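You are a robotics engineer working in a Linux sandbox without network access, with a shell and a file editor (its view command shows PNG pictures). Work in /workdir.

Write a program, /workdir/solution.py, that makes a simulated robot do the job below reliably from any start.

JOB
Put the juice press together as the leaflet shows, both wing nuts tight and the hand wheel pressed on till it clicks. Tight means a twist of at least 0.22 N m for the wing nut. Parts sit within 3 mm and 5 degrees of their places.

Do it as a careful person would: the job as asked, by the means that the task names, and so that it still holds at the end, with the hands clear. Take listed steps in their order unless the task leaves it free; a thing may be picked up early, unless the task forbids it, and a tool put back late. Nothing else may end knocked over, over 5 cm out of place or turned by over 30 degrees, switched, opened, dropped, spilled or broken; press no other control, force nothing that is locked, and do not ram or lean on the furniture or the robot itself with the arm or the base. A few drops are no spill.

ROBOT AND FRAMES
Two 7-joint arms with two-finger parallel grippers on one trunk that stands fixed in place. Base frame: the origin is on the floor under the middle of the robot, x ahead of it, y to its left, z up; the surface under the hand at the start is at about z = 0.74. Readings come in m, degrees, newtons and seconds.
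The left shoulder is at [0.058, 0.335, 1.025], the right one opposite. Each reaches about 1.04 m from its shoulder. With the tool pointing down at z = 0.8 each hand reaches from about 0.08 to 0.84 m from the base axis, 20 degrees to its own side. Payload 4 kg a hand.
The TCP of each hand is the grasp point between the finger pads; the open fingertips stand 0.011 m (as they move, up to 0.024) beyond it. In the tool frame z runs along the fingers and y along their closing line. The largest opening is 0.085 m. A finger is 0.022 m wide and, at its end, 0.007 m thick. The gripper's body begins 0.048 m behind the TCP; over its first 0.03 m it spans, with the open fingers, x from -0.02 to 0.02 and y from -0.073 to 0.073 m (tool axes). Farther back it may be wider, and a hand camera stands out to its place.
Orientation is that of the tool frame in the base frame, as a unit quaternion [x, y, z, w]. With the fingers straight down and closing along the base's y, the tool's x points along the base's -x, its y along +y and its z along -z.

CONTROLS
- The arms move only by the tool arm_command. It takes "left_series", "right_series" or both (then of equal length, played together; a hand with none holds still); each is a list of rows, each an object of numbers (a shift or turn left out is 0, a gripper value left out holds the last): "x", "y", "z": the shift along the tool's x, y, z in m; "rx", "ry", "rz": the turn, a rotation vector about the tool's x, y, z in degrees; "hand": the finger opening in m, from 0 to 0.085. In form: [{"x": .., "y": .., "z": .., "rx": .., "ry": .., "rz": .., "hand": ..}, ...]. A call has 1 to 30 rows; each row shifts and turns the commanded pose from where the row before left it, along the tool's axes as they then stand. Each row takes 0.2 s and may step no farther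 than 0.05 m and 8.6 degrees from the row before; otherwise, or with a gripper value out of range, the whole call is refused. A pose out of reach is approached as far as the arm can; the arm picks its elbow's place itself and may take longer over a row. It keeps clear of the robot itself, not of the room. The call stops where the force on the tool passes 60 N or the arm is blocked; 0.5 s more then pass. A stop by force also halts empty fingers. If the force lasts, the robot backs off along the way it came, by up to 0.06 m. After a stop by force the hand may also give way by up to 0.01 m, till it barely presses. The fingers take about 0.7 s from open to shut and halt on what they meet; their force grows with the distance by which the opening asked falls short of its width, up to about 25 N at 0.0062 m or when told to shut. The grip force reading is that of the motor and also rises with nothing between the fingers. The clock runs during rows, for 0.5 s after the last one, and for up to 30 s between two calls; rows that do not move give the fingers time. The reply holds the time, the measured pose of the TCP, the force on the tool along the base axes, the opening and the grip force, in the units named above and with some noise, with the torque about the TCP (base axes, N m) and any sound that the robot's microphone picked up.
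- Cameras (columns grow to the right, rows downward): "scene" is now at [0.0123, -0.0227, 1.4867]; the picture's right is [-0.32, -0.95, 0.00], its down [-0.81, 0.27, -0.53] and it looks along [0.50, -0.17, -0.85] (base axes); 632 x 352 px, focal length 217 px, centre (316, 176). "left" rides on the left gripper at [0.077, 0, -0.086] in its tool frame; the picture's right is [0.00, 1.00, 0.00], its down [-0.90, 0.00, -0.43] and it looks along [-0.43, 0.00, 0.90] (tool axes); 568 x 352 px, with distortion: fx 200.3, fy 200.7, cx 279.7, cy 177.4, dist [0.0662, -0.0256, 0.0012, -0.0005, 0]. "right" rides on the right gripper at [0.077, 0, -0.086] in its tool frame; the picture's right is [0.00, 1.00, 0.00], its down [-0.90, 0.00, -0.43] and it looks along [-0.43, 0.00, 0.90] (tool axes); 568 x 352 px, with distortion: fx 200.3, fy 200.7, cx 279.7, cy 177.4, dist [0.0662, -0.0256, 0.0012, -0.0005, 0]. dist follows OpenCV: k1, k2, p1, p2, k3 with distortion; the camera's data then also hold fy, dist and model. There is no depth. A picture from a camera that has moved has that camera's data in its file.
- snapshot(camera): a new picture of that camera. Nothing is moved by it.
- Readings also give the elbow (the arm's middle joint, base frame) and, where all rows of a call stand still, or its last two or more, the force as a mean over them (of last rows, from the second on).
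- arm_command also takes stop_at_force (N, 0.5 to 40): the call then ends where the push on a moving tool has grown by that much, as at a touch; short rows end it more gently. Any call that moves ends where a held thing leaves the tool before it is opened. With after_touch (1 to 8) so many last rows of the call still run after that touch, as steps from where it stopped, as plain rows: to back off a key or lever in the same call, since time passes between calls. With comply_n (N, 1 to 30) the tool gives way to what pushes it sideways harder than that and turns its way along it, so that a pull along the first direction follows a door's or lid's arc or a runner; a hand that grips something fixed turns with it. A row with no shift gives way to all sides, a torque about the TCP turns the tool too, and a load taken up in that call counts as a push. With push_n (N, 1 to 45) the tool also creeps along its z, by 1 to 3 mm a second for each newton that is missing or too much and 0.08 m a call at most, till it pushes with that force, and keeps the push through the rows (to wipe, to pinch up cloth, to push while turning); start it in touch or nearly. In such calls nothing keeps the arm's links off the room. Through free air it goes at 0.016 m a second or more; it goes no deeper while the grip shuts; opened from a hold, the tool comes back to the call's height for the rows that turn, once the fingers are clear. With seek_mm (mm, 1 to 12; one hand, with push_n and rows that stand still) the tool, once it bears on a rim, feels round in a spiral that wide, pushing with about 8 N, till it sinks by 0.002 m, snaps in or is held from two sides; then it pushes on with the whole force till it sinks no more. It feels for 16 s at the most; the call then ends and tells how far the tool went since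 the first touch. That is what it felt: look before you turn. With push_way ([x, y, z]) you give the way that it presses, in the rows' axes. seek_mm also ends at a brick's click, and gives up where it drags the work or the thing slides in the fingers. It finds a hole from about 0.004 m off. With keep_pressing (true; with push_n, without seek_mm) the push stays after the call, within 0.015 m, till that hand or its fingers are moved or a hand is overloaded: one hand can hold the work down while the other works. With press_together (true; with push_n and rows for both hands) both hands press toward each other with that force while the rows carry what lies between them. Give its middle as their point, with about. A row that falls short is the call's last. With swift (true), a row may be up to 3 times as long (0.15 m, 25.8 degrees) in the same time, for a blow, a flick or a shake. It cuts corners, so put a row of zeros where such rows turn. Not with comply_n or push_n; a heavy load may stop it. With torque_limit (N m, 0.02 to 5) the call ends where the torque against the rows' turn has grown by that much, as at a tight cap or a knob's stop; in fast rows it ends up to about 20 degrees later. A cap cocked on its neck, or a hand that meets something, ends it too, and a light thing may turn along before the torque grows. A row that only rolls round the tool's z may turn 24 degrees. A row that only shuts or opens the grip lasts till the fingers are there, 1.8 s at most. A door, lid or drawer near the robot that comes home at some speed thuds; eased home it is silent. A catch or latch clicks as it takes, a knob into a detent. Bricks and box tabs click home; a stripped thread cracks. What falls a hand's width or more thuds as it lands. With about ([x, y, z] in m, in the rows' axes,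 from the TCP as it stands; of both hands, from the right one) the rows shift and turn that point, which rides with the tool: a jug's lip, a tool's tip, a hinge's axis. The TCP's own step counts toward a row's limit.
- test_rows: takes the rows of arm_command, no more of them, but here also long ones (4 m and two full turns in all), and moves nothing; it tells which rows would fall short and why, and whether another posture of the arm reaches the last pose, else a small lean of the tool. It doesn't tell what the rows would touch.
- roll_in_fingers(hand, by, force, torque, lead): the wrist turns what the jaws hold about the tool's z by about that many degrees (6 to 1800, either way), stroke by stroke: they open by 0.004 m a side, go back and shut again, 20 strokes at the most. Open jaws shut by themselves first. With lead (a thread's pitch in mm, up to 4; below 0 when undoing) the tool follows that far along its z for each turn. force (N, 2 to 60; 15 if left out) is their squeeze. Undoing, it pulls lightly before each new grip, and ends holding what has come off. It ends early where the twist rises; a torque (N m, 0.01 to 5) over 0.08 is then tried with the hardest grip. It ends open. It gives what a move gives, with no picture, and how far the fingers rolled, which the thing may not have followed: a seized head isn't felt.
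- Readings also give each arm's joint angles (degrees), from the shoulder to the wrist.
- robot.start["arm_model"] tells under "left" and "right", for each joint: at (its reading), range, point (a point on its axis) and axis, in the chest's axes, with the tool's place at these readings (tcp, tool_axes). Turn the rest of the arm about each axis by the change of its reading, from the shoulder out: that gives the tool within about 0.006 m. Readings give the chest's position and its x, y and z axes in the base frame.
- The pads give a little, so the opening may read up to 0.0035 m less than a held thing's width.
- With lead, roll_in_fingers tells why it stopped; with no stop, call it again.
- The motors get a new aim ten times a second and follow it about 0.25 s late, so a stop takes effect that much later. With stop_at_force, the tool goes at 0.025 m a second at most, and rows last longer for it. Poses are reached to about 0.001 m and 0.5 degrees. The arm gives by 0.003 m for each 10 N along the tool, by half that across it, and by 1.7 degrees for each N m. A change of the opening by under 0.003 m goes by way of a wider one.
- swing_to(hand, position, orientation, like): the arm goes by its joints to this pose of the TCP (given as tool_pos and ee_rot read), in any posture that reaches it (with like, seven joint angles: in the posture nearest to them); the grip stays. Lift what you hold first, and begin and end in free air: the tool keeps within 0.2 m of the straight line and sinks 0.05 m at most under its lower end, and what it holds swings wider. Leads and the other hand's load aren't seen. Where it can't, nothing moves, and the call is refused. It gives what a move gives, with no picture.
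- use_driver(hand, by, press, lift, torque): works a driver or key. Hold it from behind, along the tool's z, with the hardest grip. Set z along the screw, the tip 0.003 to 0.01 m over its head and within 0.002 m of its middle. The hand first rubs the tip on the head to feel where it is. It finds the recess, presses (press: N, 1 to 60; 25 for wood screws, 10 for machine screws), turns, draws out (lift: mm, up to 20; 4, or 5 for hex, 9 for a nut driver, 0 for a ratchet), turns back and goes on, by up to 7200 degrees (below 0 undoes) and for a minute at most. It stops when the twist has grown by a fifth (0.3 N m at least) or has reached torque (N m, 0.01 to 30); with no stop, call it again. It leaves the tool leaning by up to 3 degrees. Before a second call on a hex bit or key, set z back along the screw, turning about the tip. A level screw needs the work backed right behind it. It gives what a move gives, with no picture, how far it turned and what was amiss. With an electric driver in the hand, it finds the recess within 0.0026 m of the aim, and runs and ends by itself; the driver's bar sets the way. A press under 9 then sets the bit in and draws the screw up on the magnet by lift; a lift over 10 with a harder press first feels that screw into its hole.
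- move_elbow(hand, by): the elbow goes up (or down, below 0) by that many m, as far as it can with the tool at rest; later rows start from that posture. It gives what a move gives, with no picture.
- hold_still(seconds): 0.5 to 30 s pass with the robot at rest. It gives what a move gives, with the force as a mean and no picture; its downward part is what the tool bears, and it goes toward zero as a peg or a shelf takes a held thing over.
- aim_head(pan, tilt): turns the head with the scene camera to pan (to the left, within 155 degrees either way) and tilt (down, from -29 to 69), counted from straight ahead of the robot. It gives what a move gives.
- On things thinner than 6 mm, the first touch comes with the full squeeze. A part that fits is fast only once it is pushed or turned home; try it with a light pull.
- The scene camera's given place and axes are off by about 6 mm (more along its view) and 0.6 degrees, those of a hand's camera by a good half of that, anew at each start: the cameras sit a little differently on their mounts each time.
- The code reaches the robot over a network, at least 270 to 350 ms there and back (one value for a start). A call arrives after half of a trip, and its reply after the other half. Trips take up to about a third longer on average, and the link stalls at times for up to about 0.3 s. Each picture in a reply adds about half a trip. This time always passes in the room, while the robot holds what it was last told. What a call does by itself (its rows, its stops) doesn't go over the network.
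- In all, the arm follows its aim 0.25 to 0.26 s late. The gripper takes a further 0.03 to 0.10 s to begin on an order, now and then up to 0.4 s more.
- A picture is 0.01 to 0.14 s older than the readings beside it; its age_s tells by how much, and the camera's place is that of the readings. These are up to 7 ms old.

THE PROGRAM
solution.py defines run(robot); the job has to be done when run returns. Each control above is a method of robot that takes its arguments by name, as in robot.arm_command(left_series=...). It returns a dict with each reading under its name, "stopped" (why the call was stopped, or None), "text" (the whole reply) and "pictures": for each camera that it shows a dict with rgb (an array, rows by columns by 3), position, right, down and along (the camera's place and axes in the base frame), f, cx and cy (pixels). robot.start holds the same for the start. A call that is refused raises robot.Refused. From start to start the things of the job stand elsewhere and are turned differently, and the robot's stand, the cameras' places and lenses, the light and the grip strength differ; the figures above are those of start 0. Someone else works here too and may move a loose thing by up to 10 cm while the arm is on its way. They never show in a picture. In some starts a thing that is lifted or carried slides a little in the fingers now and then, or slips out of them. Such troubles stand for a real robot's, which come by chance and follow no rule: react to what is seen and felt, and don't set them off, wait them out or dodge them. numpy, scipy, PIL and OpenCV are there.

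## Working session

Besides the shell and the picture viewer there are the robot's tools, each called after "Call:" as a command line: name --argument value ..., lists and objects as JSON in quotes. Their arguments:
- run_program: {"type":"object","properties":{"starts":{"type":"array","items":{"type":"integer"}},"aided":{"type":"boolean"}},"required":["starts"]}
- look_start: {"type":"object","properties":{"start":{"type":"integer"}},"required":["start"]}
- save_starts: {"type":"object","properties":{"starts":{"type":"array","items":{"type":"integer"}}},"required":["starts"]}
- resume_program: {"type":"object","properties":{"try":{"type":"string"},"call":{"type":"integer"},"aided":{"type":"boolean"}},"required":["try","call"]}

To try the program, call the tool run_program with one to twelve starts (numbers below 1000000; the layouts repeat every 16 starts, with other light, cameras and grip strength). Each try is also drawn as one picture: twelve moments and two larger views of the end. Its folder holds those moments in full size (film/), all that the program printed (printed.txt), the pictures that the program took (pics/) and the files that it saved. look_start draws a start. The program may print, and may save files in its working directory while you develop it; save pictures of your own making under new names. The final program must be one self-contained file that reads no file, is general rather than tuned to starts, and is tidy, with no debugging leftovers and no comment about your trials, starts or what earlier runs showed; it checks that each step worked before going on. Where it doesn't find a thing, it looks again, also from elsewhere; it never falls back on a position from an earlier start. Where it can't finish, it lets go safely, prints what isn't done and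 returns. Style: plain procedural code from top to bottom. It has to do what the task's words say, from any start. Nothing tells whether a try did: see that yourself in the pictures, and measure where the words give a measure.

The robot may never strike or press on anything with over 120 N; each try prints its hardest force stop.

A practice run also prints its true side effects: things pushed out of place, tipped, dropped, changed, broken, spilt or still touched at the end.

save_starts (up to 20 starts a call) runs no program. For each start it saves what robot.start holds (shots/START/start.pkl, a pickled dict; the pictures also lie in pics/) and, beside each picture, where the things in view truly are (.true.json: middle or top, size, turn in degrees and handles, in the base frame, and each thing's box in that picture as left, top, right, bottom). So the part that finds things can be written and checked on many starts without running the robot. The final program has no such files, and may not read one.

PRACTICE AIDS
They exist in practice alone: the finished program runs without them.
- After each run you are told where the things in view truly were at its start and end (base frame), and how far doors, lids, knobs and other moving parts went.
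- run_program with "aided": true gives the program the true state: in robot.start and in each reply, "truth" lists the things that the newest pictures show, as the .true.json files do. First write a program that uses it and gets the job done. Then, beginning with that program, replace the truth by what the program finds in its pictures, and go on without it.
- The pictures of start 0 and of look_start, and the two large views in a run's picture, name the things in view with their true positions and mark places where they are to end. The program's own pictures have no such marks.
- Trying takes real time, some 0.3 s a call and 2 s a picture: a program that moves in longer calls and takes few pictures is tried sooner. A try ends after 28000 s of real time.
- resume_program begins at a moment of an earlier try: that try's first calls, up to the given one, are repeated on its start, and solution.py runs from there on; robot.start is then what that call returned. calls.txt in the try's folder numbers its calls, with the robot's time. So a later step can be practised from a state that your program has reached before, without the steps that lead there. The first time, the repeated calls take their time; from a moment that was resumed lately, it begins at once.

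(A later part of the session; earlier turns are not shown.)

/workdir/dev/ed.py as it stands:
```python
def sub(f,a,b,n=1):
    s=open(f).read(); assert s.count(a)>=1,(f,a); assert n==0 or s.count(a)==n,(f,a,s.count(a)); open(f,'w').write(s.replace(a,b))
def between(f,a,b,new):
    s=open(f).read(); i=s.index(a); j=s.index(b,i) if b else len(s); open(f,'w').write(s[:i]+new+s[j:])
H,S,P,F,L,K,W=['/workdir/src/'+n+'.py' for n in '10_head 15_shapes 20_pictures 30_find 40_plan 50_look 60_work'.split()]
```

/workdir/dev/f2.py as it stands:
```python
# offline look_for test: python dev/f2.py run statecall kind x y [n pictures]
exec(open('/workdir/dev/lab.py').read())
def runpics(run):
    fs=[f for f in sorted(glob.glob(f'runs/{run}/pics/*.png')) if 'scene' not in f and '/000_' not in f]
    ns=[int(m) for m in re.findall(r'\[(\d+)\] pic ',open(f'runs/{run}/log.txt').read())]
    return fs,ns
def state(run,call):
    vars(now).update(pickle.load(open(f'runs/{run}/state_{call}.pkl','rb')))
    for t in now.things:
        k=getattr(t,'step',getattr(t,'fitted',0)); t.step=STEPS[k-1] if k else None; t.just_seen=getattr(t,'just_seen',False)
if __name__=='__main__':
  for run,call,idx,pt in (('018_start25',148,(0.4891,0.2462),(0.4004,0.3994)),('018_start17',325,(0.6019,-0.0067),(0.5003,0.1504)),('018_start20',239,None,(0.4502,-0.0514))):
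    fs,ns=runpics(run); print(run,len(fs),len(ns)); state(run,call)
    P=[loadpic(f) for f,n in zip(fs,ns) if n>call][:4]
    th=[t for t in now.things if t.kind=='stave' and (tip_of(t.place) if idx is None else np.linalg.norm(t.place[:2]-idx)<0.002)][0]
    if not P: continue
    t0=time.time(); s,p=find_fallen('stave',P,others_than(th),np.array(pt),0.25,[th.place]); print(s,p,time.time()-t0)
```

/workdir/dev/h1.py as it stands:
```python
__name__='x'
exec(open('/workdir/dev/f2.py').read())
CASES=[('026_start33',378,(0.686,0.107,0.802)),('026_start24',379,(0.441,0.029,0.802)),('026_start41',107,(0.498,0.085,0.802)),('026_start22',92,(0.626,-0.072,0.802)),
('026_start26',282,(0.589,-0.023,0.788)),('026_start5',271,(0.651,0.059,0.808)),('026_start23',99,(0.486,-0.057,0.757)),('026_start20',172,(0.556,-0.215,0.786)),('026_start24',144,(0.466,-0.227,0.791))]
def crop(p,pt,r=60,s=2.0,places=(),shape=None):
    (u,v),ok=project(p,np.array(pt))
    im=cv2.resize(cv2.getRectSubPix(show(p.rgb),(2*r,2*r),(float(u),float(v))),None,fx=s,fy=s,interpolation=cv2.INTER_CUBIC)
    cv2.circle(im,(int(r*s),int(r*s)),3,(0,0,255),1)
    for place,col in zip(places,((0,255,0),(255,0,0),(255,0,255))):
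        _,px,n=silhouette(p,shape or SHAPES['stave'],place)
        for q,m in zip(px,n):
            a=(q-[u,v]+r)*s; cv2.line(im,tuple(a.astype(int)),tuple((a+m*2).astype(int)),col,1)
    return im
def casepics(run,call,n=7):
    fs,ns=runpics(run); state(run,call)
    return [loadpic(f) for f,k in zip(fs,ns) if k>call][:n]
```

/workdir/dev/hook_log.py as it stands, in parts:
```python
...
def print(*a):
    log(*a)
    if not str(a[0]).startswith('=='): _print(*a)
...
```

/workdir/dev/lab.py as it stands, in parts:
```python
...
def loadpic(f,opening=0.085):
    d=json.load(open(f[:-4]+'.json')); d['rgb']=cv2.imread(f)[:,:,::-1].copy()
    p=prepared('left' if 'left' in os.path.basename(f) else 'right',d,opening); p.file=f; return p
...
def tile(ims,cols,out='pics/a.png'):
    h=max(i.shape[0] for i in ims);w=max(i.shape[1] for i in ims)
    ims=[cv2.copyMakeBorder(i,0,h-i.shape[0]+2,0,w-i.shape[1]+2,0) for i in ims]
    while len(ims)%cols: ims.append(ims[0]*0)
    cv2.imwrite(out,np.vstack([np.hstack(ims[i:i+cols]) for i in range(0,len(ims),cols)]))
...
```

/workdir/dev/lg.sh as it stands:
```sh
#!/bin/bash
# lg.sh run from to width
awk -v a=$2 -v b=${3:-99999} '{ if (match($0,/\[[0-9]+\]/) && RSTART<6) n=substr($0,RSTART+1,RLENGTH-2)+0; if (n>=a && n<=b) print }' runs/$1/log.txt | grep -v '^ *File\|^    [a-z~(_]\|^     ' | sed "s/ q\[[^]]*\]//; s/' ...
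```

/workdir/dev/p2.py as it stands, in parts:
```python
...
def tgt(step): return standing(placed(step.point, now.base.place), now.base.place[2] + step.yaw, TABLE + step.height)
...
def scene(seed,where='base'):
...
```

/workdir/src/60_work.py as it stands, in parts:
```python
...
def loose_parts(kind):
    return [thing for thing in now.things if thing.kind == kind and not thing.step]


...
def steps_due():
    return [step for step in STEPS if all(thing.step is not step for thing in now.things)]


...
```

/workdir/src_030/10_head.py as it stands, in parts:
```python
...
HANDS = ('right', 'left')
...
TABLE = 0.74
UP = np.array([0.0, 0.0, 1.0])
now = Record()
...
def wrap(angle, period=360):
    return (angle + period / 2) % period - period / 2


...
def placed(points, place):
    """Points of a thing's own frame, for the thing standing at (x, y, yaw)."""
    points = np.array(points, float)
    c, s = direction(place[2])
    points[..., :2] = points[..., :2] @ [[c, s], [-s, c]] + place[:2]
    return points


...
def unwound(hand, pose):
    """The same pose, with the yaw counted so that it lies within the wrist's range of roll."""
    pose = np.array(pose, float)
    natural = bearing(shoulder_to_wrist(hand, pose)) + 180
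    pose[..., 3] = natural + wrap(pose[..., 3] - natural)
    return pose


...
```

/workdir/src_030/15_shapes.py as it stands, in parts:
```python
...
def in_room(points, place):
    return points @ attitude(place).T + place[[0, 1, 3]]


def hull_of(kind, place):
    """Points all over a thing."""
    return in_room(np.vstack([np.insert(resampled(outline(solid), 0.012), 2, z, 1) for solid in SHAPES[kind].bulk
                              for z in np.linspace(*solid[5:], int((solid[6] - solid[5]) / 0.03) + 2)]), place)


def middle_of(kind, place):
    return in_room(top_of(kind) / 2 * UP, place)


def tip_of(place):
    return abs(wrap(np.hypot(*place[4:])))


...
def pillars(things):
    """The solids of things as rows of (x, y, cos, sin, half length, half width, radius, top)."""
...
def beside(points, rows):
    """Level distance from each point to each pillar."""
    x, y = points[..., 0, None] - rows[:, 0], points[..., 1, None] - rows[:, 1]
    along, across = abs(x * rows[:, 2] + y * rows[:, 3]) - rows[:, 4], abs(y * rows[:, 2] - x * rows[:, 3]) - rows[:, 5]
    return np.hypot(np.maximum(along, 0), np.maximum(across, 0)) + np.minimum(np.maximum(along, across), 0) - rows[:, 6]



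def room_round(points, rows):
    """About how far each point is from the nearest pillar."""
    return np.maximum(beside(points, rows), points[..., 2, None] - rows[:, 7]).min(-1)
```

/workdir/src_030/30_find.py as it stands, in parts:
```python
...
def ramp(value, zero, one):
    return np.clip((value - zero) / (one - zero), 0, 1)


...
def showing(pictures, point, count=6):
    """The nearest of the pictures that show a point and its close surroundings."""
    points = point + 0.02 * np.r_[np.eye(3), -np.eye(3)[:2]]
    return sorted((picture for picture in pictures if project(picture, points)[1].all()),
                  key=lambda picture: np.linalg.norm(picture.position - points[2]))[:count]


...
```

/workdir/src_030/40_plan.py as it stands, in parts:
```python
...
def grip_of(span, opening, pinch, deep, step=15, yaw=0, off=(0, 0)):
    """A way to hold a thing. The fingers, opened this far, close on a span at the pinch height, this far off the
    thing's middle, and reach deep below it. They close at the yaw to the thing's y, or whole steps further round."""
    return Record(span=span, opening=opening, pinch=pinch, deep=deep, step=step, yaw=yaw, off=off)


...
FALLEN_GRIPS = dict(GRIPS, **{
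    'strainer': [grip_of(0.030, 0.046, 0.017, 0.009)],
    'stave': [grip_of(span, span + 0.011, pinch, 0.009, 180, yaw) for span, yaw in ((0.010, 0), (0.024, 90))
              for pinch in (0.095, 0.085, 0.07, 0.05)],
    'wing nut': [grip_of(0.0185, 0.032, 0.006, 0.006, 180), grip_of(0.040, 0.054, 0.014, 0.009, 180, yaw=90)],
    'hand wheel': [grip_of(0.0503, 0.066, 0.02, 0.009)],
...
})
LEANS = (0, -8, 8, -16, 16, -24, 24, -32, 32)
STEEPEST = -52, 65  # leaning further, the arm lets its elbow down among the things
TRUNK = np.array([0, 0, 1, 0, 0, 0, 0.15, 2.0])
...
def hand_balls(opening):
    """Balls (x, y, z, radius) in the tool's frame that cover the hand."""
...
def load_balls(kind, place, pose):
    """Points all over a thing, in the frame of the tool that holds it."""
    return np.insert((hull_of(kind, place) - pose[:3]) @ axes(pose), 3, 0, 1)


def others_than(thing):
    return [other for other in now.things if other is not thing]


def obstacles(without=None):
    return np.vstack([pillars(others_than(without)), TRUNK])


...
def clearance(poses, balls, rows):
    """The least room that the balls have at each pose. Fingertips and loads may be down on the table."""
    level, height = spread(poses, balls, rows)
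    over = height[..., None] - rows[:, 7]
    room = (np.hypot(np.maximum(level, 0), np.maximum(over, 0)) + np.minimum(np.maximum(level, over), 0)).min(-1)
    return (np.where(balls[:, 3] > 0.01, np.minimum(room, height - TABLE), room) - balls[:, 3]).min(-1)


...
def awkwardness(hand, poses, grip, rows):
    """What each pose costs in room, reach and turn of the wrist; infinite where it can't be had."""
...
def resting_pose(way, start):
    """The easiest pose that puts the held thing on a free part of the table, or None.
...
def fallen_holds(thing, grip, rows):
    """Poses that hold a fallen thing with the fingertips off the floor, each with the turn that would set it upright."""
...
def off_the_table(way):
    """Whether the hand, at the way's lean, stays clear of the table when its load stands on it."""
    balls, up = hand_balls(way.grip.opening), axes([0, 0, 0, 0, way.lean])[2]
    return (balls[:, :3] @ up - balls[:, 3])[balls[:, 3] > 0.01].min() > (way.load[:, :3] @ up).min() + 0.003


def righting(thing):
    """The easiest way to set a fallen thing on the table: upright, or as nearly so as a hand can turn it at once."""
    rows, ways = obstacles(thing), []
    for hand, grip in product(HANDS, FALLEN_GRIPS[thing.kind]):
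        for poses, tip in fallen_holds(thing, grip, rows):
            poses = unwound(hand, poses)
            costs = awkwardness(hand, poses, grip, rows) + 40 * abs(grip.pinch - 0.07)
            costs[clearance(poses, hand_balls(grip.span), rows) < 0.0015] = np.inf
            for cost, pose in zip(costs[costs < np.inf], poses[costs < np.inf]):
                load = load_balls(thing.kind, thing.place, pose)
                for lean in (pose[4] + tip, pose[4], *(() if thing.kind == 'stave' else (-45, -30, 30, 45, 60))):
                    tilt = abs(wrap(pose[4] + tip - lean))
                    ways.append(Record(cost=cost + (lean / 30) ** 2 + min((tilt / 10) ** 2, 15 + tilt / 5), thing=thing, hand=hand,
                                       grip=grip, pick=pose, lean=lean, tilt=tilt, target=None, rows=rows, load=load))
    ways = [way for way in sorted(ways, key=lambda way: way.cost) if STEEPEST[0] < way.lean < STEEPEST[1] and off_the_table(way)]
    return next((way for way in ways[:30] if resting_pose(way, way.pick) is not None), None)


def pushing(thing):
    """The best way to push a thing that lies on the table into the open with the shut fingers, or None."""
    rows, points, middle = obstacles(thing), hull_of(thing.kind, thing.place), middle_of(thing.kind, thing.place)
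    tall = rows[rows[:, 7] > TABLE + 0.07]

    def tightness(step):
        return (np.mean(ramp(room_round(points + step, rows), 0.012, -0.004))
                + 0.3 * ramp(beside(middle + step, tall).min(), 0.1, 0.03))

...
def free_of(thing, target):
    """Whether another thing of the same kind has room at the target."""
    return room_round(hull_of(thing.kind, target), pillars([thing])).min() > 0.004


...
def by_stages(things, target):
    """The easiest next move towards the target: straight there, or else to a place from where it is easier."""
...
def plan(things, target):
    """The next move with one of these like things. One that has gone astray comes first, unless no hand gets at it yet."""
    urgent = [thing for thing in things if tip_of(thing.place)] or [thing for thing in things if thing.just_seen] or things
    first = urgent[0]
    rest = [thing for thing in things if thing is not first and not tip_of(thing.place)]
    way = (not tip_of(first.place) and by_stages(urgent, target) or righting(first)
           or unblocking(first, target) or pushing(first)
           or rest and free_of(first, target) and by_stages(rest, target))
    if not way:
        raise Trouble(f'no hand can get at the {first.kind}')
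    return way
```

View /workdir/runs/032_start103/film.png

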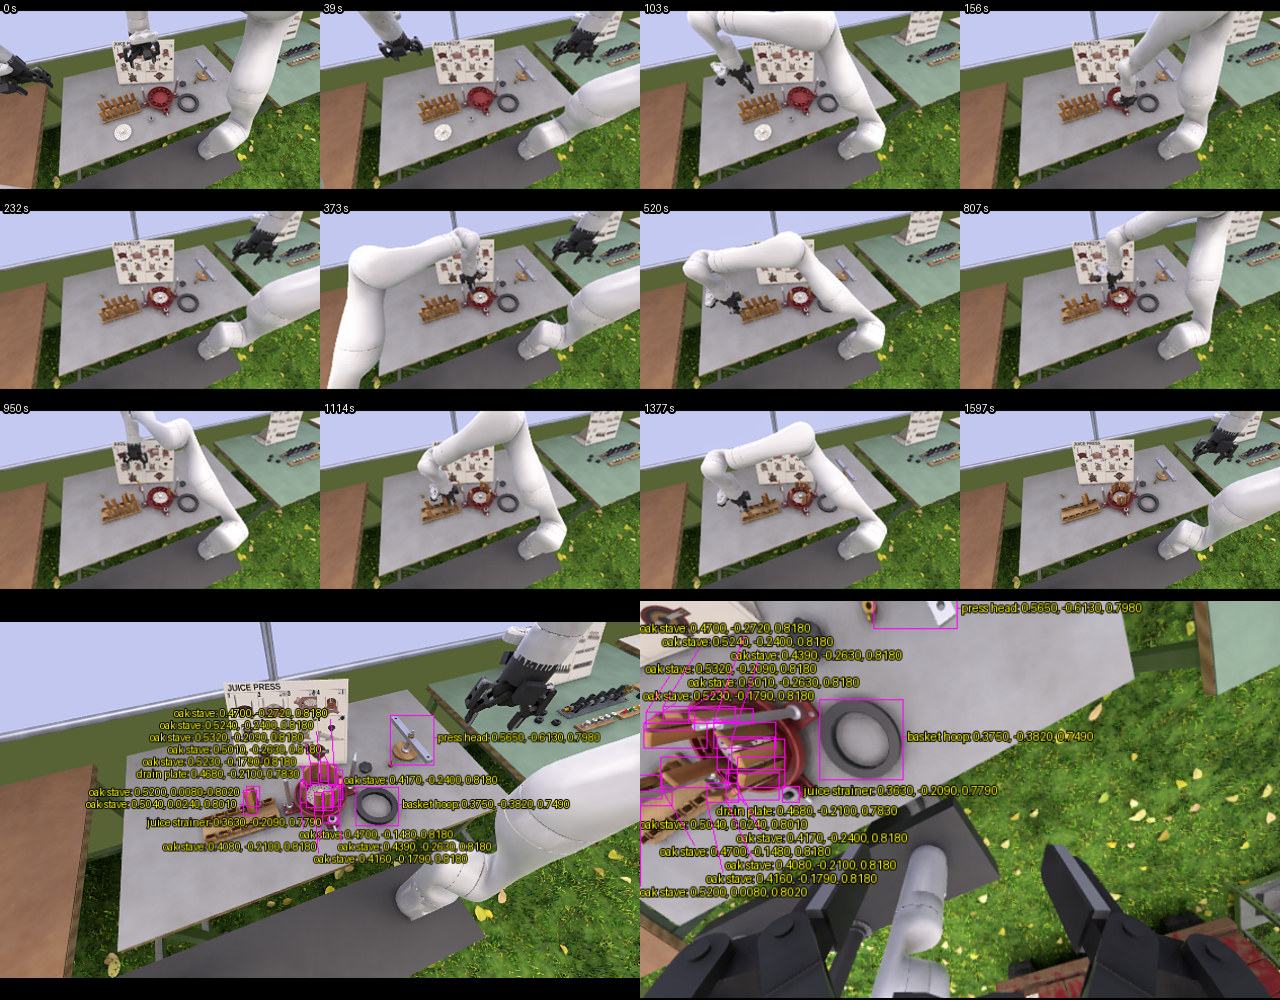

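```bash
cd /workdir; export OMP_NUM_THREADS=1; dev/lg.sh 032_start103 225 620 210 | grep -a '# plan\|^==\|look_for\|# found\|find_fallen\|Stopped' | cut -c1-200 | head -70; ls runs/032_start103/*.pkl | tr '\n' ' '; cat dev/p2.py
```

```text
== [225] t508 stave [ 0.031 -0.054]
 # plan stave right cost 0.20 span 0.01 from [ 0.4465 0.1686 89.7663 0.752 0. 0. ] to [ 0.5011 -0.2631 29.9867 0.768 0. 0. ] pick [ 0.4465 0.1686 0.8515 269.7663 0. ] put [ 0.5011 -0.2631 0.8675 209.9
look_for stave [234] t532 [ 0.5172 -0.0961 0.76 ]
 # find_fallen ('stave', 0.39, array([ 0.495 , 0.0286, 76.5776, 0.7504, 13.0811, -1.2674]), array([0.5057, 0.025 , 0.7991]))
 # find_fallen ('stave', 0.41, array([ 0.4929, 0.0282, 79.1712, 0.7519, 14.464 , -1.2363]), array([0.505 , 0.0248, 0.8003]))
 # find_fallen ('stave', 0.41, array([ 0.4929, 0.0282, 79.1712, 0.7519, 14.464 , -1.2363]), array([0.505 , 0.0248, 0.8003]))
 # find_fallen ('stave', 0.43, array([ 0.4934, 0.0285, 78.1689, 0.752 , 14.2682, -1.0774]), array([0.5052, 0.025 , 0.8004]))
 # found [ 0.4934 0.0285 78.1689 0.752 14.2682 -1.0774]
 # plan stave right cost 2.89 span 0.01 from [ 0.5149 0.0472 89.2599 0.752 0. 0. ] to [ 0.5011 -0.2631 29.9867 0.768 0. 0. ] pick [ 0.5149 0.0472 0.8515 269.2599 0. ] put [ 0.5011 -0.2631 0.8675 209.9
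look_for stave [296] t721 [ 0.4979 -0.2622 0.76 ]
 # find_fallen ('stave', 0.7, array([ 0.4956, -0.1424, -1.1141, 0.7902, 96.3232, -2.5931]), array([ 0.4933, -0.192 , 0.7847]))
 # find_fallen ('stave', 0.72, array([ 0.4954, -0.1427, 2.5647, 0.7907, 96.388 , -8.6906]), array([ 0.4931, -0.1923, 0.7848]))
 # found [ 0.4954 -0.1427 2.5647 0.7907 96.388 -8.6906]
 # plan stave right cost 2.98 span 0.024 from [ 0.4702 -0.1474 179.9867 0.768 0. 0. ] to [ 0.5138 -0.0328 89.2599 0.752 0. 0. ] pick [ 0.4702 -0.1496 0.8744 269.9867 -8. ] put [ 0.5117 -0.0327 0.8584 
 # plan stave left cost 33.73 span 0.024 from [ 0.4954 -0.1427 2.5647 0.7907 96.388 -8.6906] to None pick [ 0.494 -0.1724 0.8076 86.8029 0. ] put 0.0
look_for stave [345] t848 [ 0.6012 -0.0997 0.7505]
 # find_fallen ('stave', 0.91, array([ 0.6012, -0.0506, 0.1991, 0.745 , 90. , 0. ]), array([ 0.6014, -0.1006, 0.745 ]))
 # found [ 0.6012 -0.0506 0.1991 0.745 90. 0. ]
 # plan stave left cost 6.36 span 0.024 from [ 0.6012 -0.0506 0.1991 0.745 90. 0. ] to None pick [ 0.6013 -0.0735 0.7677 90.1991 -28. ] put 62.000000000000014
look_for stave [372] t922 [ 0.6005 -0.0999 0.7906]
 # find_fallen ('stave', 0.93, array([ 0.601 , -0.0995, 0.3562, 0.74 , 0. , 0. ]), array([ 0.601 , -0.0995, 0.79 ]))
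 # found [ 0.601 -0.0995 0.3562 0.74 0. 0. ]
 # plan stave right cost 0.22 span 0.01 from [ 0.4449 0.0481 89.2599 0.752 0. 0. ] to [ 0.5011 -0.2631 29.9867 0.768 0. 0. ] pick [ 0.4449 0.0481 0.8515 269.2599 0. ] put [ 0.5011 -0.2631 0.8675 209.9
== [404] t1004 stave [0. 0.062]
 # plan stave right cost 3.00 span 0.024 from [ 0.4444 0.0081 89.2599 0.752 0. 0. ] to [ 0.4702 -0.1474 179.9867 0.768 0. 0. ] pick [ 0.4422 0.0082 0.8584 179.2599 -8. ] put [ 0.4702 -0.1496 0.8744 26
== [414] t1025 stave [-0.031 -0.054]
 # plan stave right cost 0.29 span 0.01 from [ 0.5138 -0.0328 89.2599 0.752 0. 0. ] to [ 0.4391 -0.2631 -30.0133 0.768 0. 0. ] pick [ 0.5138 -0.0328 0.8515 269.2599 0. ] put [ 0.4391 -0.2631 0.8675 14
== [428] t1053 stave [ 0.054 -0.031]
 # plan stave right cost 0.29 span 0.01 from [ 0.5154 0.0872 89.2599 0.752 0. 0. ] to [ 0.5238 -0.2405 59.9867 0.768 0. 0. ] pick [ 0.5154 0.0872 0.8515 269.2599 0. ] put [ 0.5238 -0.2405 0.8675 239.9
== [441] t1081 stave [-0.054 -0.031]
 # plan stave right cost 0.54 span 0.01 from [ 0.4454 0.0881 89.2599 0.752 0. 0. ] to [ 0.4165 -0.2404 -60.0133 0.768 0. 0. ] pick [ 0.4454 0.0881 0.8515 269.2599 0. ] put [ 0.4165 -0.2404 0.8675 299.
== [453] t1107 stave [0.062 0. ]
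 # plan stave right cost 0.79 span 0.01 from [ 0.4439 -0.0319 89.2599 0.752 0. 0. ] to [ 0.5322 -0.2095 89.9867 0.768 0. 0. ] pick [ 0.4439 -0.0299 0.8528 269.2599 8. ] put [ 0.5322 -0.2075 0.8688 269
look_for stave [460] t1121 [ 0.5333 -0.2065 0.76 ]
 # find_fallen ('stave', 0.89, array([ 0.5721, -0.1315, 160.9797, 0.745 , 90. , 0. ]), array([ 0.5884, -0.0843, 0.745 ]))
 # find_fallen ('stave', 0.85, array([ 0.5719, -0.1314, 160.571 , 0.745 , 90. , 0. ]), array([ 0.5885, -0.0842, 0.745 ]))
 # found [ 0.5719 -0.1314 160.571 0.745 90. 0. ]
 # plan stave left cost 6.54 span 0.024 from [ 0.5719 -0.1314 160.571 0.745 90. 0. ] to None pick [ 0.5976 -0.0587 0.7677 70.571 -28. ] put 62.0
look_for stave [497] t1233 [ 0.5994 -0.0012 0.7903]
 # find_fallen ('stave', 0.87, array([ 0.5997, -0.001 , -1.3563, 0.74 , 0. , 0. ]), array([ 0.5997, -0.001 , 0.79 ]))
 # found [ 0.5997 -0.001 -1.3563 0.74 0. 0. ]
 # plan stave right cost 0.35 span 0.01 from [ 0.5997 -0.001 -1.3563 0.74 0. 0. ] to [ 0.5322 -0.2095 89.9867 0.768 0. 0. ] pick [ 0.5997 -0.001 0.8395 178.6437 0. ] put [ 0.5322 -0.2095 0.8675 269.98
== [530] t1326 stave [-0.062 0. ]
 # plan stave left cost 0.32 span 0.01 from [ 0.5159 0.1272 89.2599 0.752 0. 0. ] to [ 0.4082 -0.2094 269.9867 0.768 0. 0. ] pick [ 0.5159 0.1272 0.8515 89.2599 0. ] put [ 0.4082 -0.2094 0.8675 89.986
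== [542] t1357 stave [0.054 0.031]
 # plan stave right cost 0.38 span 0.01 from [ 0.4459 0.1281 89.2599 0.752 0. 0. ] to [ 0.5239 -0.1785 119.9867 0.768 0. 0. ] pick [ 0.4459 0.1281 0.8515 269.2599 0. ] put [ 0.5239 -0.1785 0.8675 119.
== [556] t1394 stave [-0.054 0.031]
 # plan stave right cost 0.66 span 0.01 from [ 0.601 -0.0995 0.3562 0.74 0. 0. ] to [ 0.4165 -0.1784 239.9867 0.768 0. 0. ] pick [ 0.599 -0.0995 0.8408 180.3562 -8. ] put [ 0.4155 -0.1801 0.8688 239.9
look_for stave [575] t1467 [ 0.3477 -0.1008 0.7868]
 # find_fallen ('stave', 0.88, array([ 0.3656, -0.0901, 31.4618, 0.74 , 0. , 0. ]), array([ 0.3656, -0.0901, 0.79 ]))
 # found [ 0.3656 -0.0901 31.4618 0.74 0. 0. ]
 # plan stave left cost 0.50 span 0.01 from [ 0.3656 -0.0901 31.4618 0.74 0. 0. ] to [ 0.4165 -0.1784 239.9867 0.768 0. 0. ] pick [ 0.3656 -0.0901 0.8395 211.4618 0. ] put [ 0.4165 -0.1784 0.8675 59.9
== [611] t1582 stave [0.031 0.054]
Stopped: no hand can get at the stave.
runs/032_start103/state_101.pkl runs/032_start103/state_114.pkl runs/032_start103/state_194.pkl runs/032_start103/state_211.pkl runs/032_start103/state_225.pkl runs/032_start103/state_234.pkl runs/032_start103/state_296.pkl runs/032_start103/state_345.pkl runs/032_start103/state_372.pkl runs/032_start103/state_404.pkl runs/032_start103/state_414.pkl runs/032_start103/state_428.pkl runs/032_start103/state_441.pkl runs/032_start103/state_453.pkl runs/032_start103/state_460.pkl runs/032_start103/state_497.pkl runs/032_start103/state_50.pkl runs/032_start103/state_530.pkl runs/032_start103/state_542.pkl runs/032_start103/state_556.pkl runs/032_start103/state_575.pkl runs/032_start103/state_611.pkl runs/032_start103/state_65.pkl runs/032_start103/state_77.pkl runs/032_start103/state_89.pkl # offline: staves fallen on or by the base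; can the planner get at them?
__name__='x'
exec(open('/workdir/dev/f2.py').read())
import copy,types
S={}
for r in sorted(glob.glob('/workdir/runs/*')):
    st=sorted(glob.glob(r+'/state_*.pkl'),key=lambda f:int(re.findall(r'\d+',f)[-1]))
    if not st or int(re.findall(r'\d+',st[0])[-1])>53 or 'calibrate' not in open(r+'/log.txt').read(): continue
    S[int(re.search(r'start(\d+)',r)[1])%16]=open(st[0],'rb').read()
def tgt(step): return standing(placed(step.point, now.base.place), now.base.place[2] + step.yaw, TABLE + step.height)
def load(k):
    vars(now).update(pickle.loads(S[k])); now.failed=[]
    for t in now.things: t.place=np.r_[t.place,0,0][:6]; t.just_seen=False; t.step=None
def drop_at(xy,yaw,edge,known):
    rows=pillars(known); rows[:,6]+=0.0
    s=np.arange(-0.05,0.0501,0.004); d=direction(yaw); n=direction(yaw+90); hw,hh=(0.005,0.012) if edge else (0.012,0.005)
    pts=xy+s[:,None,None]*d+np.array([-hw,0,hw])[:,None]*n
    h=np.where(beside(pts,rows)<0.0005,rows[:,7],TABLE).max((1,2))
    if h.max()>TABLE+0.065: return None
    best=None
    for i in range(len(s)//2+1):
        for j in range(len(s)//2+1,len(s)):
            sl=(h[j]-h[i])/(s[j]-s[i]); line_=h[i]+sl*(s-s[i])
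            if (line_>=h-1e-6).all(): best=sl,h[i]-sl*s[i]
    if best is None or abs(best[0])>0.9: return None
    ax=np.r_[d,best[0]]; ax/=np.linalg.norm(ax); mid=np.r_[xy,best[1]+hh*np.hypot(1,best[0])]; foot=mid-0.05*ax; tip=np.degrees(np.arccos(ax[2]))
    return np.array([*foot[:2],yaw,foot[2],0,tip]) if edge else np.array([*foot[:2],yaw+90,foot[2],tip,0])
def scene(seed,where='base'):
    rng=np.random.default_rng(seed); k=sorted(S)[seed%len(S)]; load(k); n=int(rng.integers(0,12))
    for t in now.things:
        if t.kind=='press head':
            hull=hull_of(t.kind,t.place)
            if beside(hull[hull[:, 2] > TABLE + 0.05], pillars([now.base])).min() < 0.004: t.place=resting_places(t)[0]
    for step in STEPS[:2]:
        t=loose_parts(step.kind)[0]; t.place=tgt(step); t.step=step
    for step in STEPS[2:2+n]:
        t=min(loose_parts('stave'),key=lambda t:np.linalg.norm(t.place[:2]-tgt(step)[:2])+rng.uniform(0,.08)); t.place=tgt(step); t.step=step
    f=min(loose_parts('stave'),key=lambda t:np.linalg.norm(t.place[:2]-now.base.place[:2]))
    for _ in range(3000):
        c=now.base if where=='base' else now.rack
        xy=c.place[:2]+0.17*np.sqrt(rng.uniform())*direction(rng.uniform(0,360))
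        p=drop_at(xy,rng.uniform(0,360),rng.uniform()<0.2,others_than(f))
        if p is not None: f.place=p; f.just_seen=True; return k,n,f
def pushed(way):
    t=way.thing; m=middle_of('stave',t.place)+way.step; fr=attitude(t.place)
    p=drop_at(m[:2],bearing(fr[:,2]),abs(fr[2,0])>0.7,others_than(t))
    return p if p is not None else t.place+np.r_[way.step[:2],0,0,0,0]
def sim(seed,where='base'):
    k,n,f=scene(seed,where); m=middle_of('stave',f.place); story=''; t0=time.time()
    head=f'{seed} k{k} n{n} r{np.linalg.norm(m[:2]-now.base.place[:2])*1000:.0f} z{(m[2]-TABLE)*1000:.0f} '
    for _ in range(30):
        step=steps_due()[0]; target=tgt(step)
        try: way=plan(loose_parts('stave'),target)
        except Trouble as e: return head+story+f' FAIL {time.time()-t0:.0f}s'
        t=way.thing; t.just_seen=False
        if not way.grip.span: now.failed.append(way.pick); t.place=pushed(way); story+='p'; continue
        if t is f:
            pose=resting_pose(way,way.pick+[0,0,.02,0,0])
            if pose is None: return head+story+' FAIL no rest'
            R=axes(pose)@axes(way.pick).T; fr=R@attitude(f.place); m=pose[:3]+R@(middle_of('stave',f.place)-way.pick[:3])
            if abs(fr[2,2])>0.995: return head+story+f'r ok {time.time()-t0:.0f}s'
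            story+='l' if abs(fr[2,2])<0.9 else 't'; p=drop_at(m[:2],bearing(fr[:,2]),abs(fr[2,0])>0.7,others_than(f))
            if p is None: return head+story+' FAIL placed badly'
            f.place=p; continue
        story+='u' if t.step else 'd' if way.target is target else 'a'
        t.place=way.target.copy(); t.step=step if way.target is target else None
        if t.step: now.failed=[]
    return head+story+' FAIL loop'
if sys.argv[0].endswith('p2.py'):
    from multiprocessing import get_context
    m=sys.modules['x']=types.ModuleType('x')
    def job(i): return sim(i,os.environ.get('W','base'))
    m.job=job; R=[]
    seeds=range(*map(int,sys.argv[1].split(':'))) if ':' in sys.argv[1] else list(map(int,sys.argv[1:]))
    with get_context('fork').Pool(2) as pool:
        for r in pool.imap(job,seeds):
            R.append(r)
            if ' r ok' not in r: print(r,flush=True)
    print(len(R),'fail',sum('FAIL' in r for r in R),'at once',sum(' r ok' in r for r in R))
```

```bash
cd /workdir; export OMP_NUM_THREADS=1; cat > dev/r3.py <<'E'
exec(open('/workdir/dev/h1.py').read())
run='032_start103'; fs,ns=runpics(run); state(run,295)
th=[t for t in now.things if t.kind=='stave' and tip_of(t.place)][0]
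P=[loadpic(f) for f,k in zip(fs,ns) if 234<k<285]
P=showing(P,middle_of('stave',th.place),8)
tile([crop(p,middle_of('stave',th.place),70,2.2,[th.place]) for p in P],4)
E
python dev/r3.py
```

```text
Traceback (most recent call last):
  File "/workdir/dev/r3.py", line 2, in <module>
    run='032_start103'; fs,ns=runpics(run); state(run,295)
                                            ~~~~~^^^^^^^^^
  File "<string>", line 8, in state
FileNotFoundError: [Errno 2] No such file or directory: 'runs/032_start103/state_295.pkl'
```

View /workdir/pics/a.png

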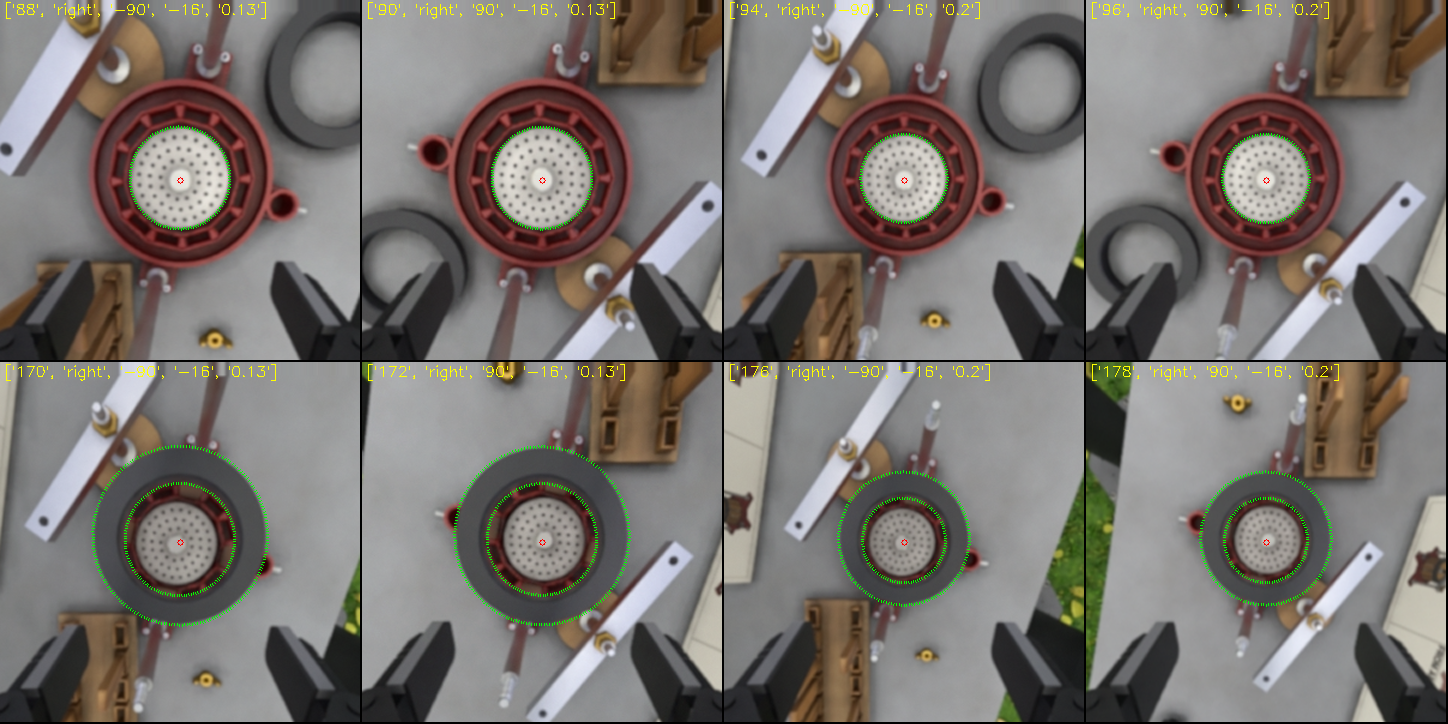

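```bash
cd /workdir; export OMP_NUM_THREADS=1; sed -i 's/state(run,295)/state(run,296)/' dev/r3.py; cat >> dev/r3.py <<'E'
state(run,611)
for t in loose_parts('stave'): print(t.place, middle_of('stave',t.place), in_room(0.1*UP,t.place))
print(now.rack.place)
E
python dev/r3.py
```

```text
[ 0.5144  0.0072 89.2599  0.752   0.      0.    ] [0.5144 0.0072 0.802 ] [0.5144 0.0072 0.852 ]
[ 0.4934  0.0285 78.1689  0.752  14.2682 -1.0774] [0.5052 0.025  0.8004] [0.5171 0.0216 0.8489]
[ 0.4801  0.0677 89.2599  0.74    0.      0.    ]
```

View /workdir/pics/a.png

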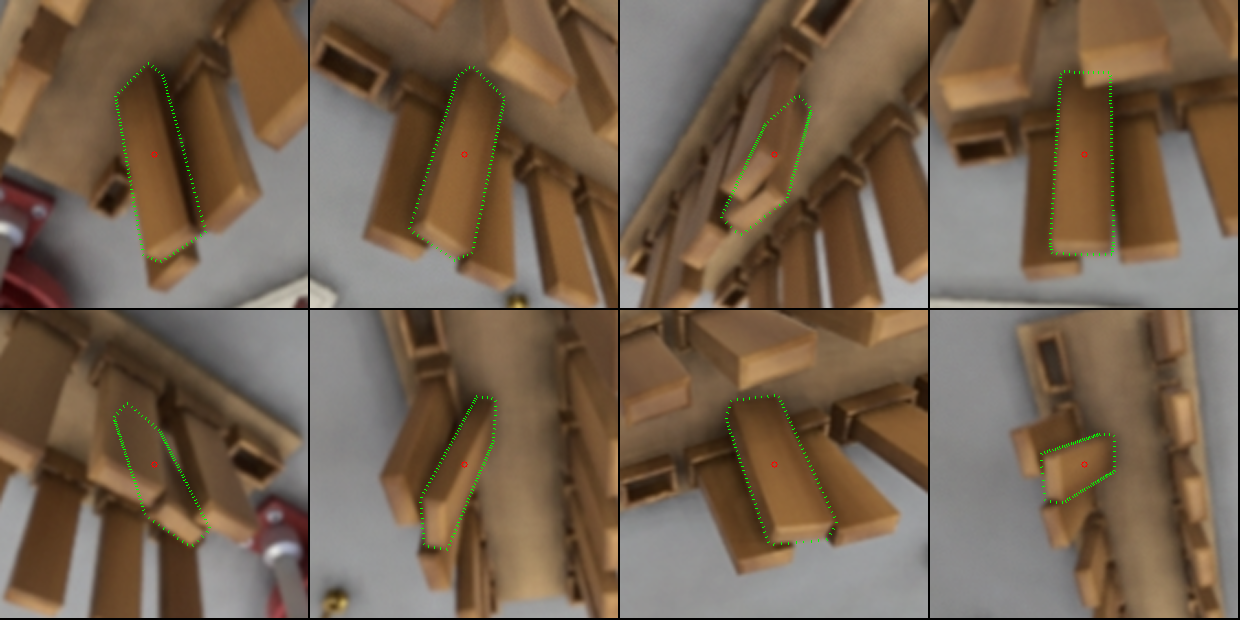

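```bash
cd /workdir; export OMP_NUM_THREADS=1; python - <<'E'
exec(open('dev/ed.py').read())
sub(L,'''LEANS = (0''','''SIDE_GRIPS = [grip_of(span, span + 0.011, 0.09, 0.009, 180, yaw, side * np.array(off)) for side in (-1, 1)
              for span, yaw, off in ((0.010, 0, (0.009, 0)), (0.010, 0, (0.015, 0)), (0.024, 90, (0, 0.009)))]
LEANS = (0''')
between(L,'def righting(thing):','def pushing(','''def righting(thing, brushed=()):
    """The easiest way to set a fallen thing on the table: upright, or as nearly so as a hand can turn it at once.
    The fingers may brush some things, but as little as they can."""
    firm = [other for other in others_than(thing) if all(other is not loose for loose in brushed)]
    rows, ways = np.vstack([pillars(firm), TRUNK]), []
    leaning_stave = thing.kind == 'stave' and tip_of(thing.place) < 40
    other_leans = () if thing.kind == 'stave' else (-45, -30, 30, 45, 60)
    for hand, grip in product(HANDS, FALLEN_GRIPS[thing.kind] + leaning_stave * SIDE_GRIPS):
        for poses, tip in fallen_holds(thing, grip, rows):
            poses = unwound(hand, poses)
            costs = awkwardness(hand, poses, grip, rows) + 40 * abs(grip.pinch - 0.07)
            costs += leaning_stave * 200 * np.linalg.norm(grip.off)
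            costs += 20 * ramp(clearance(poses, hand_balls(grip.opening), obstacles(thing)), 0, -0.009)
            costs[clearance(poses, hand_balls(grip.span), rows) < 0.0015] = np.inf
            for cost, pose in zip(costs[costs < np.inf], poses[costs < np.inf]):
                load = load_balls(thing.kind, thing.place, pose)
                for lean in (pose[4] + tip, pose[4], *other_leans):
                    tilt = abs(wrap(pose[4] + tip - lean))
                    ways.append(Record(cost=cost + (lean / 30) ** 2 + min((tilt / 10) ** 2, 15 + tilt / 5), thing=thing,
                                       hand=hand, grip=grip, pick=pose, lean=lean, tilt=tilt, target=None, rows=rows, load=load))
    ways = [way for way in ways if STEEPEST[0] < way.lean < STEEPEST[1] and off_the_table(way)]
    ways.sort(key=lambda way: way.cost)
    return next((way for way in ways[:30] if resting_pose(way, way.pick) is not None), None)


''')
sub(L,'''           or rest and free_of(first, target) and by_stages(rest, target))
''','''           or rest and free_of(first, target) and by_stages(rest, target)
           or righting(first, [thing for thing in now.things if thing.kind == 'stave' and not thing.step]))
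''')
E
cat > dev/p6.py <<'E'
# offline: staves leaning on rack staves
import sys; a0=sys.argv[0]; sys.argv[0]='x'
exec(open('/workdir/dev/p2.py').read())
def leanscene(seed):
    k,n,f=scene(seed,'rack'); rng=np.random.default_rng(seed+999)
    rest=[t for t in loose_parts('stave') if t is not f]
    if not rest: return None
    for _ in range(2000):
        nb=rest[rng.integers(len(rest))]; side=rng.choice([-1,1]); gap=rng.uniform(0.016,0.05); yaw=nb.place[2]+rng.normal(0,20)
        foot=placed((rng.uniform(-.02,.02),side*gap),nb.place); z=TABLE+0.012 if beside(foot,pillars([now.rack])[:1])[0]<0 else TABLE
        pen=rng.uniform(0,0.009)
        for tip in np.arange(6,40,0.5):
            p=np.array([*foot,yaw,z,side*tip,0])
            q=np.array([*foot,yaw,z,side*max(tip-np.degrees(pen/0.1),1),0])
            if room_round(hull_of('stave',q),pillars(rest)).min()<0:
                if tip>7 and room_round(hull_of('stave',p)[hull_of('stave',p)[:,2]>z+0.004],pillars([now.rack])).min()>0: f.place=p; return k,n,f
                break
def job(seed):
    r=leanscene(seed)
    if not r: return None
    k,n,f=r; story=''; t0=time.time()
    for _ in range(30):
        step=steps_due()[0]; target=tgt(step)
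        try: way=plan(loose_parts('stave'),target)
        except Trouble as e: return f'{seed} tip{tip_of(f.place):.0f} {story} FAIL'
        t=way.thing
        if not way.grip.span: return f'{seed} {story} push'
        if t is f:
            c=clearance(way.pick,hand_balls(way.grip.opening),obstacles(f))[0]
            return f'{seed} tip{tip_of(f.place):.0f} {story} '+('side' if np.any(way.grip.off) else 'plain')+(f' BRUSH {c*1000:.0f}' if c<0 else '')+f' {time.time()-t0:.0f}s'
        story+='u' if t.step else 'd' if way.target is target else 'a'
        t.place=way.target.copy(); t.step=step if way.target is target else None
    return f'{seed} loop FAIL'
state('032_start103',611); now.failed=[]; w=plan(loose_parts('stave'),tgt(steps_due()[0])); print(w.hand,w.grip,w.pick,w.cost,w.lean,w.tilt)
from multiprocessing import get_context
m=sys.modules['x']=types.ModuleType('x'); m.job=job
with get_context('fork').Pool(2) as pool: R=[r for r in pool.imap(job,range(*map(int,sys.argv[1].split(':')))) if r]
print('; '.join(r for r in R if 'FAIL' in r or 'BRUSH' in r or 'push' in r)); print(len(R),{k:sum(k in r for r in R) for k in('plain','side','BRUSH','push','FAIL')})
E
time timeout 500 python dev/p6.py 0:100
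```

```text
Traceback (most recent call last):
  File "/workdir/dev/p6.py", line 34, in <module>
    state('032_start103',611); now.failed=[]; w=plan(loose_parts('stave'),tgt(steps_due()[0])); print(w.hand,w.grip,w.pick,w.cost,w.lean,w.tilt)
                                                ~~~~^^^^^^^^^^^^^^^^^^^^^^^^^^^^^^^^^^^^^^^^^^
  File "<string>", line 1116, in plan
  File "<string>", line 1015, in righting
TypeError: can't multiply sequence by non-int of type 'numpy.bool'

real	0m0.582s
user	0m0.373s
sys	0m0.060s
```

```bash
cd /workdir; export OMP_NUM_THREADS=1; python - <<'E'
exec(open('dev/ed.py').read())
sub(L,'FALLEN_GRIPS[thing.kind] + leaning_stave * SIDE_GRIPS','FALLEN_GRIPS[thing.kind] + (SIDE_GRIPS if leaning_stave else [])')
E
time timeout 500 python dev/p6.py 0:100
```

```text
right namespace(span=0.01, opening=0.020999999999999998, pinch=0.09, deep=0.009, step=180, yaw=0, off=array([-0.015, -0.   ])) [  0.5178   0.0369   0.855  258.3066   0.    ] 4.027102912408733 1.1352584069330351 0.0
4 tip11 d side BRUSH -1 6s; 5 tip9 dd plain BRUSH -0 6s
87 {'plain': 47, 'side': 40, 'BRUSH': 2, 'push': 0, 'FAIL': 0}
real	1m31.304s
user	2m55.441s
sys	0m3.323s
```

```bash
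cd /workdir; cat dev/drop.py dev/e5.py dev/e6.py; cut -c1-220 dev/known_stub.py | head -30
```

```text
_drop=[None]
_fl=follow
def follow(hand,path,opening=None,**o):
    import sys
    if _drop[0] is None or opening!=0 or sys._getframe(1).f_locals.get('way') is None: return _fl(hand,path,opening,**o)
    f=_drop[0]; _drop[0]=None
    path=np.array(path); k=int(f*(len(path)-1))
    position,frame=now.aim[hand]; rows=[]
    for pose,nf in zip(path[:k+4],axes(path[:k+4])):
        st=np.r_[frame.T@(pose[:3]-position),Rotation.from_matrix(frame.T@nf).as_rotvec(degrees=True)]
        st=st/max(1,np.linalg.norm(st[:3])/.0495,np.linalg.norm(st[3:])/8.5)
        rows.append(dict(zip(ROW,st))); position,frame=pose[:3],nf
    rows[k]['hand']=min(width(hand)+0.008,0.085)
    if len(rows)>30: play(hand,rows[:-8]); rows=rows[-8:]
    play(hand,rows); set_fingers(hand,0)
    log('   # dropped at row',k,'of',len(path),path[k])
    return False

CAP=650
def quick_nut(way,seek):
    way.put[3]=bearing(way.put[:2]-SHOULDER[way.hand][:2])+330
    set_down(way,4)
    for _ in range(4): play(way.hand,[{'rz':15}]*4,push_n=4,torque_limit=0.2)
    return fast(way.hand)
def attempt(drop,*a):
    if now.reply['time']>TMAX: return
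    _drop[0]=rng.uniform(0.3,1) if drop else None
    n=[t for t in now.things if t.kind==a[0] and not t.fitted]
    try: fit_part(*a)
    except (Trouble,now.robot.Refused) as e:
        print('TROUBLE',e); t=_last[0]; t.fitted=True; t.place=standing([2,2],0,0); withdraw()
_last=[None]
_mp=move_part
def move_part(way,finish): _last[0]=way.thing; return _mp(way,finish)
def _run(robot):
    global rng,TMAX
    k=known(robot); rng=np.random.default_rng(k+SEED); TMAX=900
    if k in (0,13,11):
        attempt(0,'drain plate',0,0,0,0.028)
        for what,angle in zip({0:'ffdfdfdfdfdd',13:'dffdfdfdfdfd',11:'fffffdfdfdfd'}[k],(-90, 90, -60, -120, -30, -150, 0, 180, 30, 150, 60, 120)):
            attempt(what=='d','stave', *POCKET * direction(angle), angle + 90, 0.028)
        attempt(1,'hoop', 0, 0, 0, 0.115)
    else:
        attempt(1,'drain plate',0,0,0,0.028)
        attempt(1,'strainer', -SOCKET, 0, 0, 0.022)
        attempt(1,'press head', 0, 0, 90, 0.100)
        attempt(1,'wing nut', 0, -POST, 0, 0.192, quick_nut)
        attempt(1,'wing nut', 0, POST, 0, 0.192, quick_nut)
        attempt(1,'hand wheel', 0, 0, 0, 0.205, press_on)
    withdraw()
SEED=200

CAP=620
_lf2=look_for
def look_for(thing,point,likely):
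    try: return _lf2(thing,point,likely)
    finally:
        T=now.robot.last_truth; T=T.get('things',T) if isinstance(T,dict) else T
        for t in T:
            if t['name'].endswith(thing.kind[-4:]) and all(np.linalg.norm(middle_of(o.kind,o.place)-t['centre'])>0.004 for o in others_than(thing)):
                log('   # TRUE',t['centre'],t.get('size'),t.get('yaw'),'err',((middle_of(thing.kind,thing.place)-t['centre'])*1000).round(1))
def _run(robot):
    k=known(robot); rng=np.random.default_rng(k+SEED); clear_base()
    fit_part(STEPS[0])
    STEPS.pop(1)
    calm=rng.integers(0,7); n=0
    try:
        while steps_due()[0].kind=='stave' and now.reply['time']<TMAX:
            _drop[0]=rng.uniform(0,1)**1.6 if n>=calm else None; n+=1
            fit_part(steps_due()[0])
    except (Trouble,now.robot.Refused) as e: print('TROUBLE',e)
    withdraw()
SEED,TMAX=400,1150

def known(robot):
    import base64,zlib
    S={k:pickle.loads(v) for k,v in pickle.loads(zlib.decompress(base64.b64decode('eJzdvQk8Vdv/Pn4yZmowNppCqAiVIbxxGoSEkoyRSOaxokiJiCQUaRJSSaZMRZahhChTlPGc4xhCGg0N6n8OdX/3+7n35sg59/V/Xa9XLXvvs9/P2nsv+zzPet5rLX+Gc5gKzMSPb
    T=robot.start['truth']; T=T.get('things',T) if isinstance(T,dict) else T
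    c=np.array([t['centre'][:2] for t in T if t['name']=='drain plate'][0])
    k=min(S,key=lambda k:min(np.linalg.norm(t.place[:2]-c) for t in S[k]['things'] if t.kind=='drain plate'))
    vars(now).update(S[k]); now.robot,now.reply,now.out=robot,robot.start,None; now.aim,now.doubt={},{}
    now.failed=[]
    for t in now.things: t.place=np.r_[t.place,0,0][:6]; t.just_seen=False; t.step=None
    for hand in HANDS: swing(hand,PARK[hand])
    return k
```

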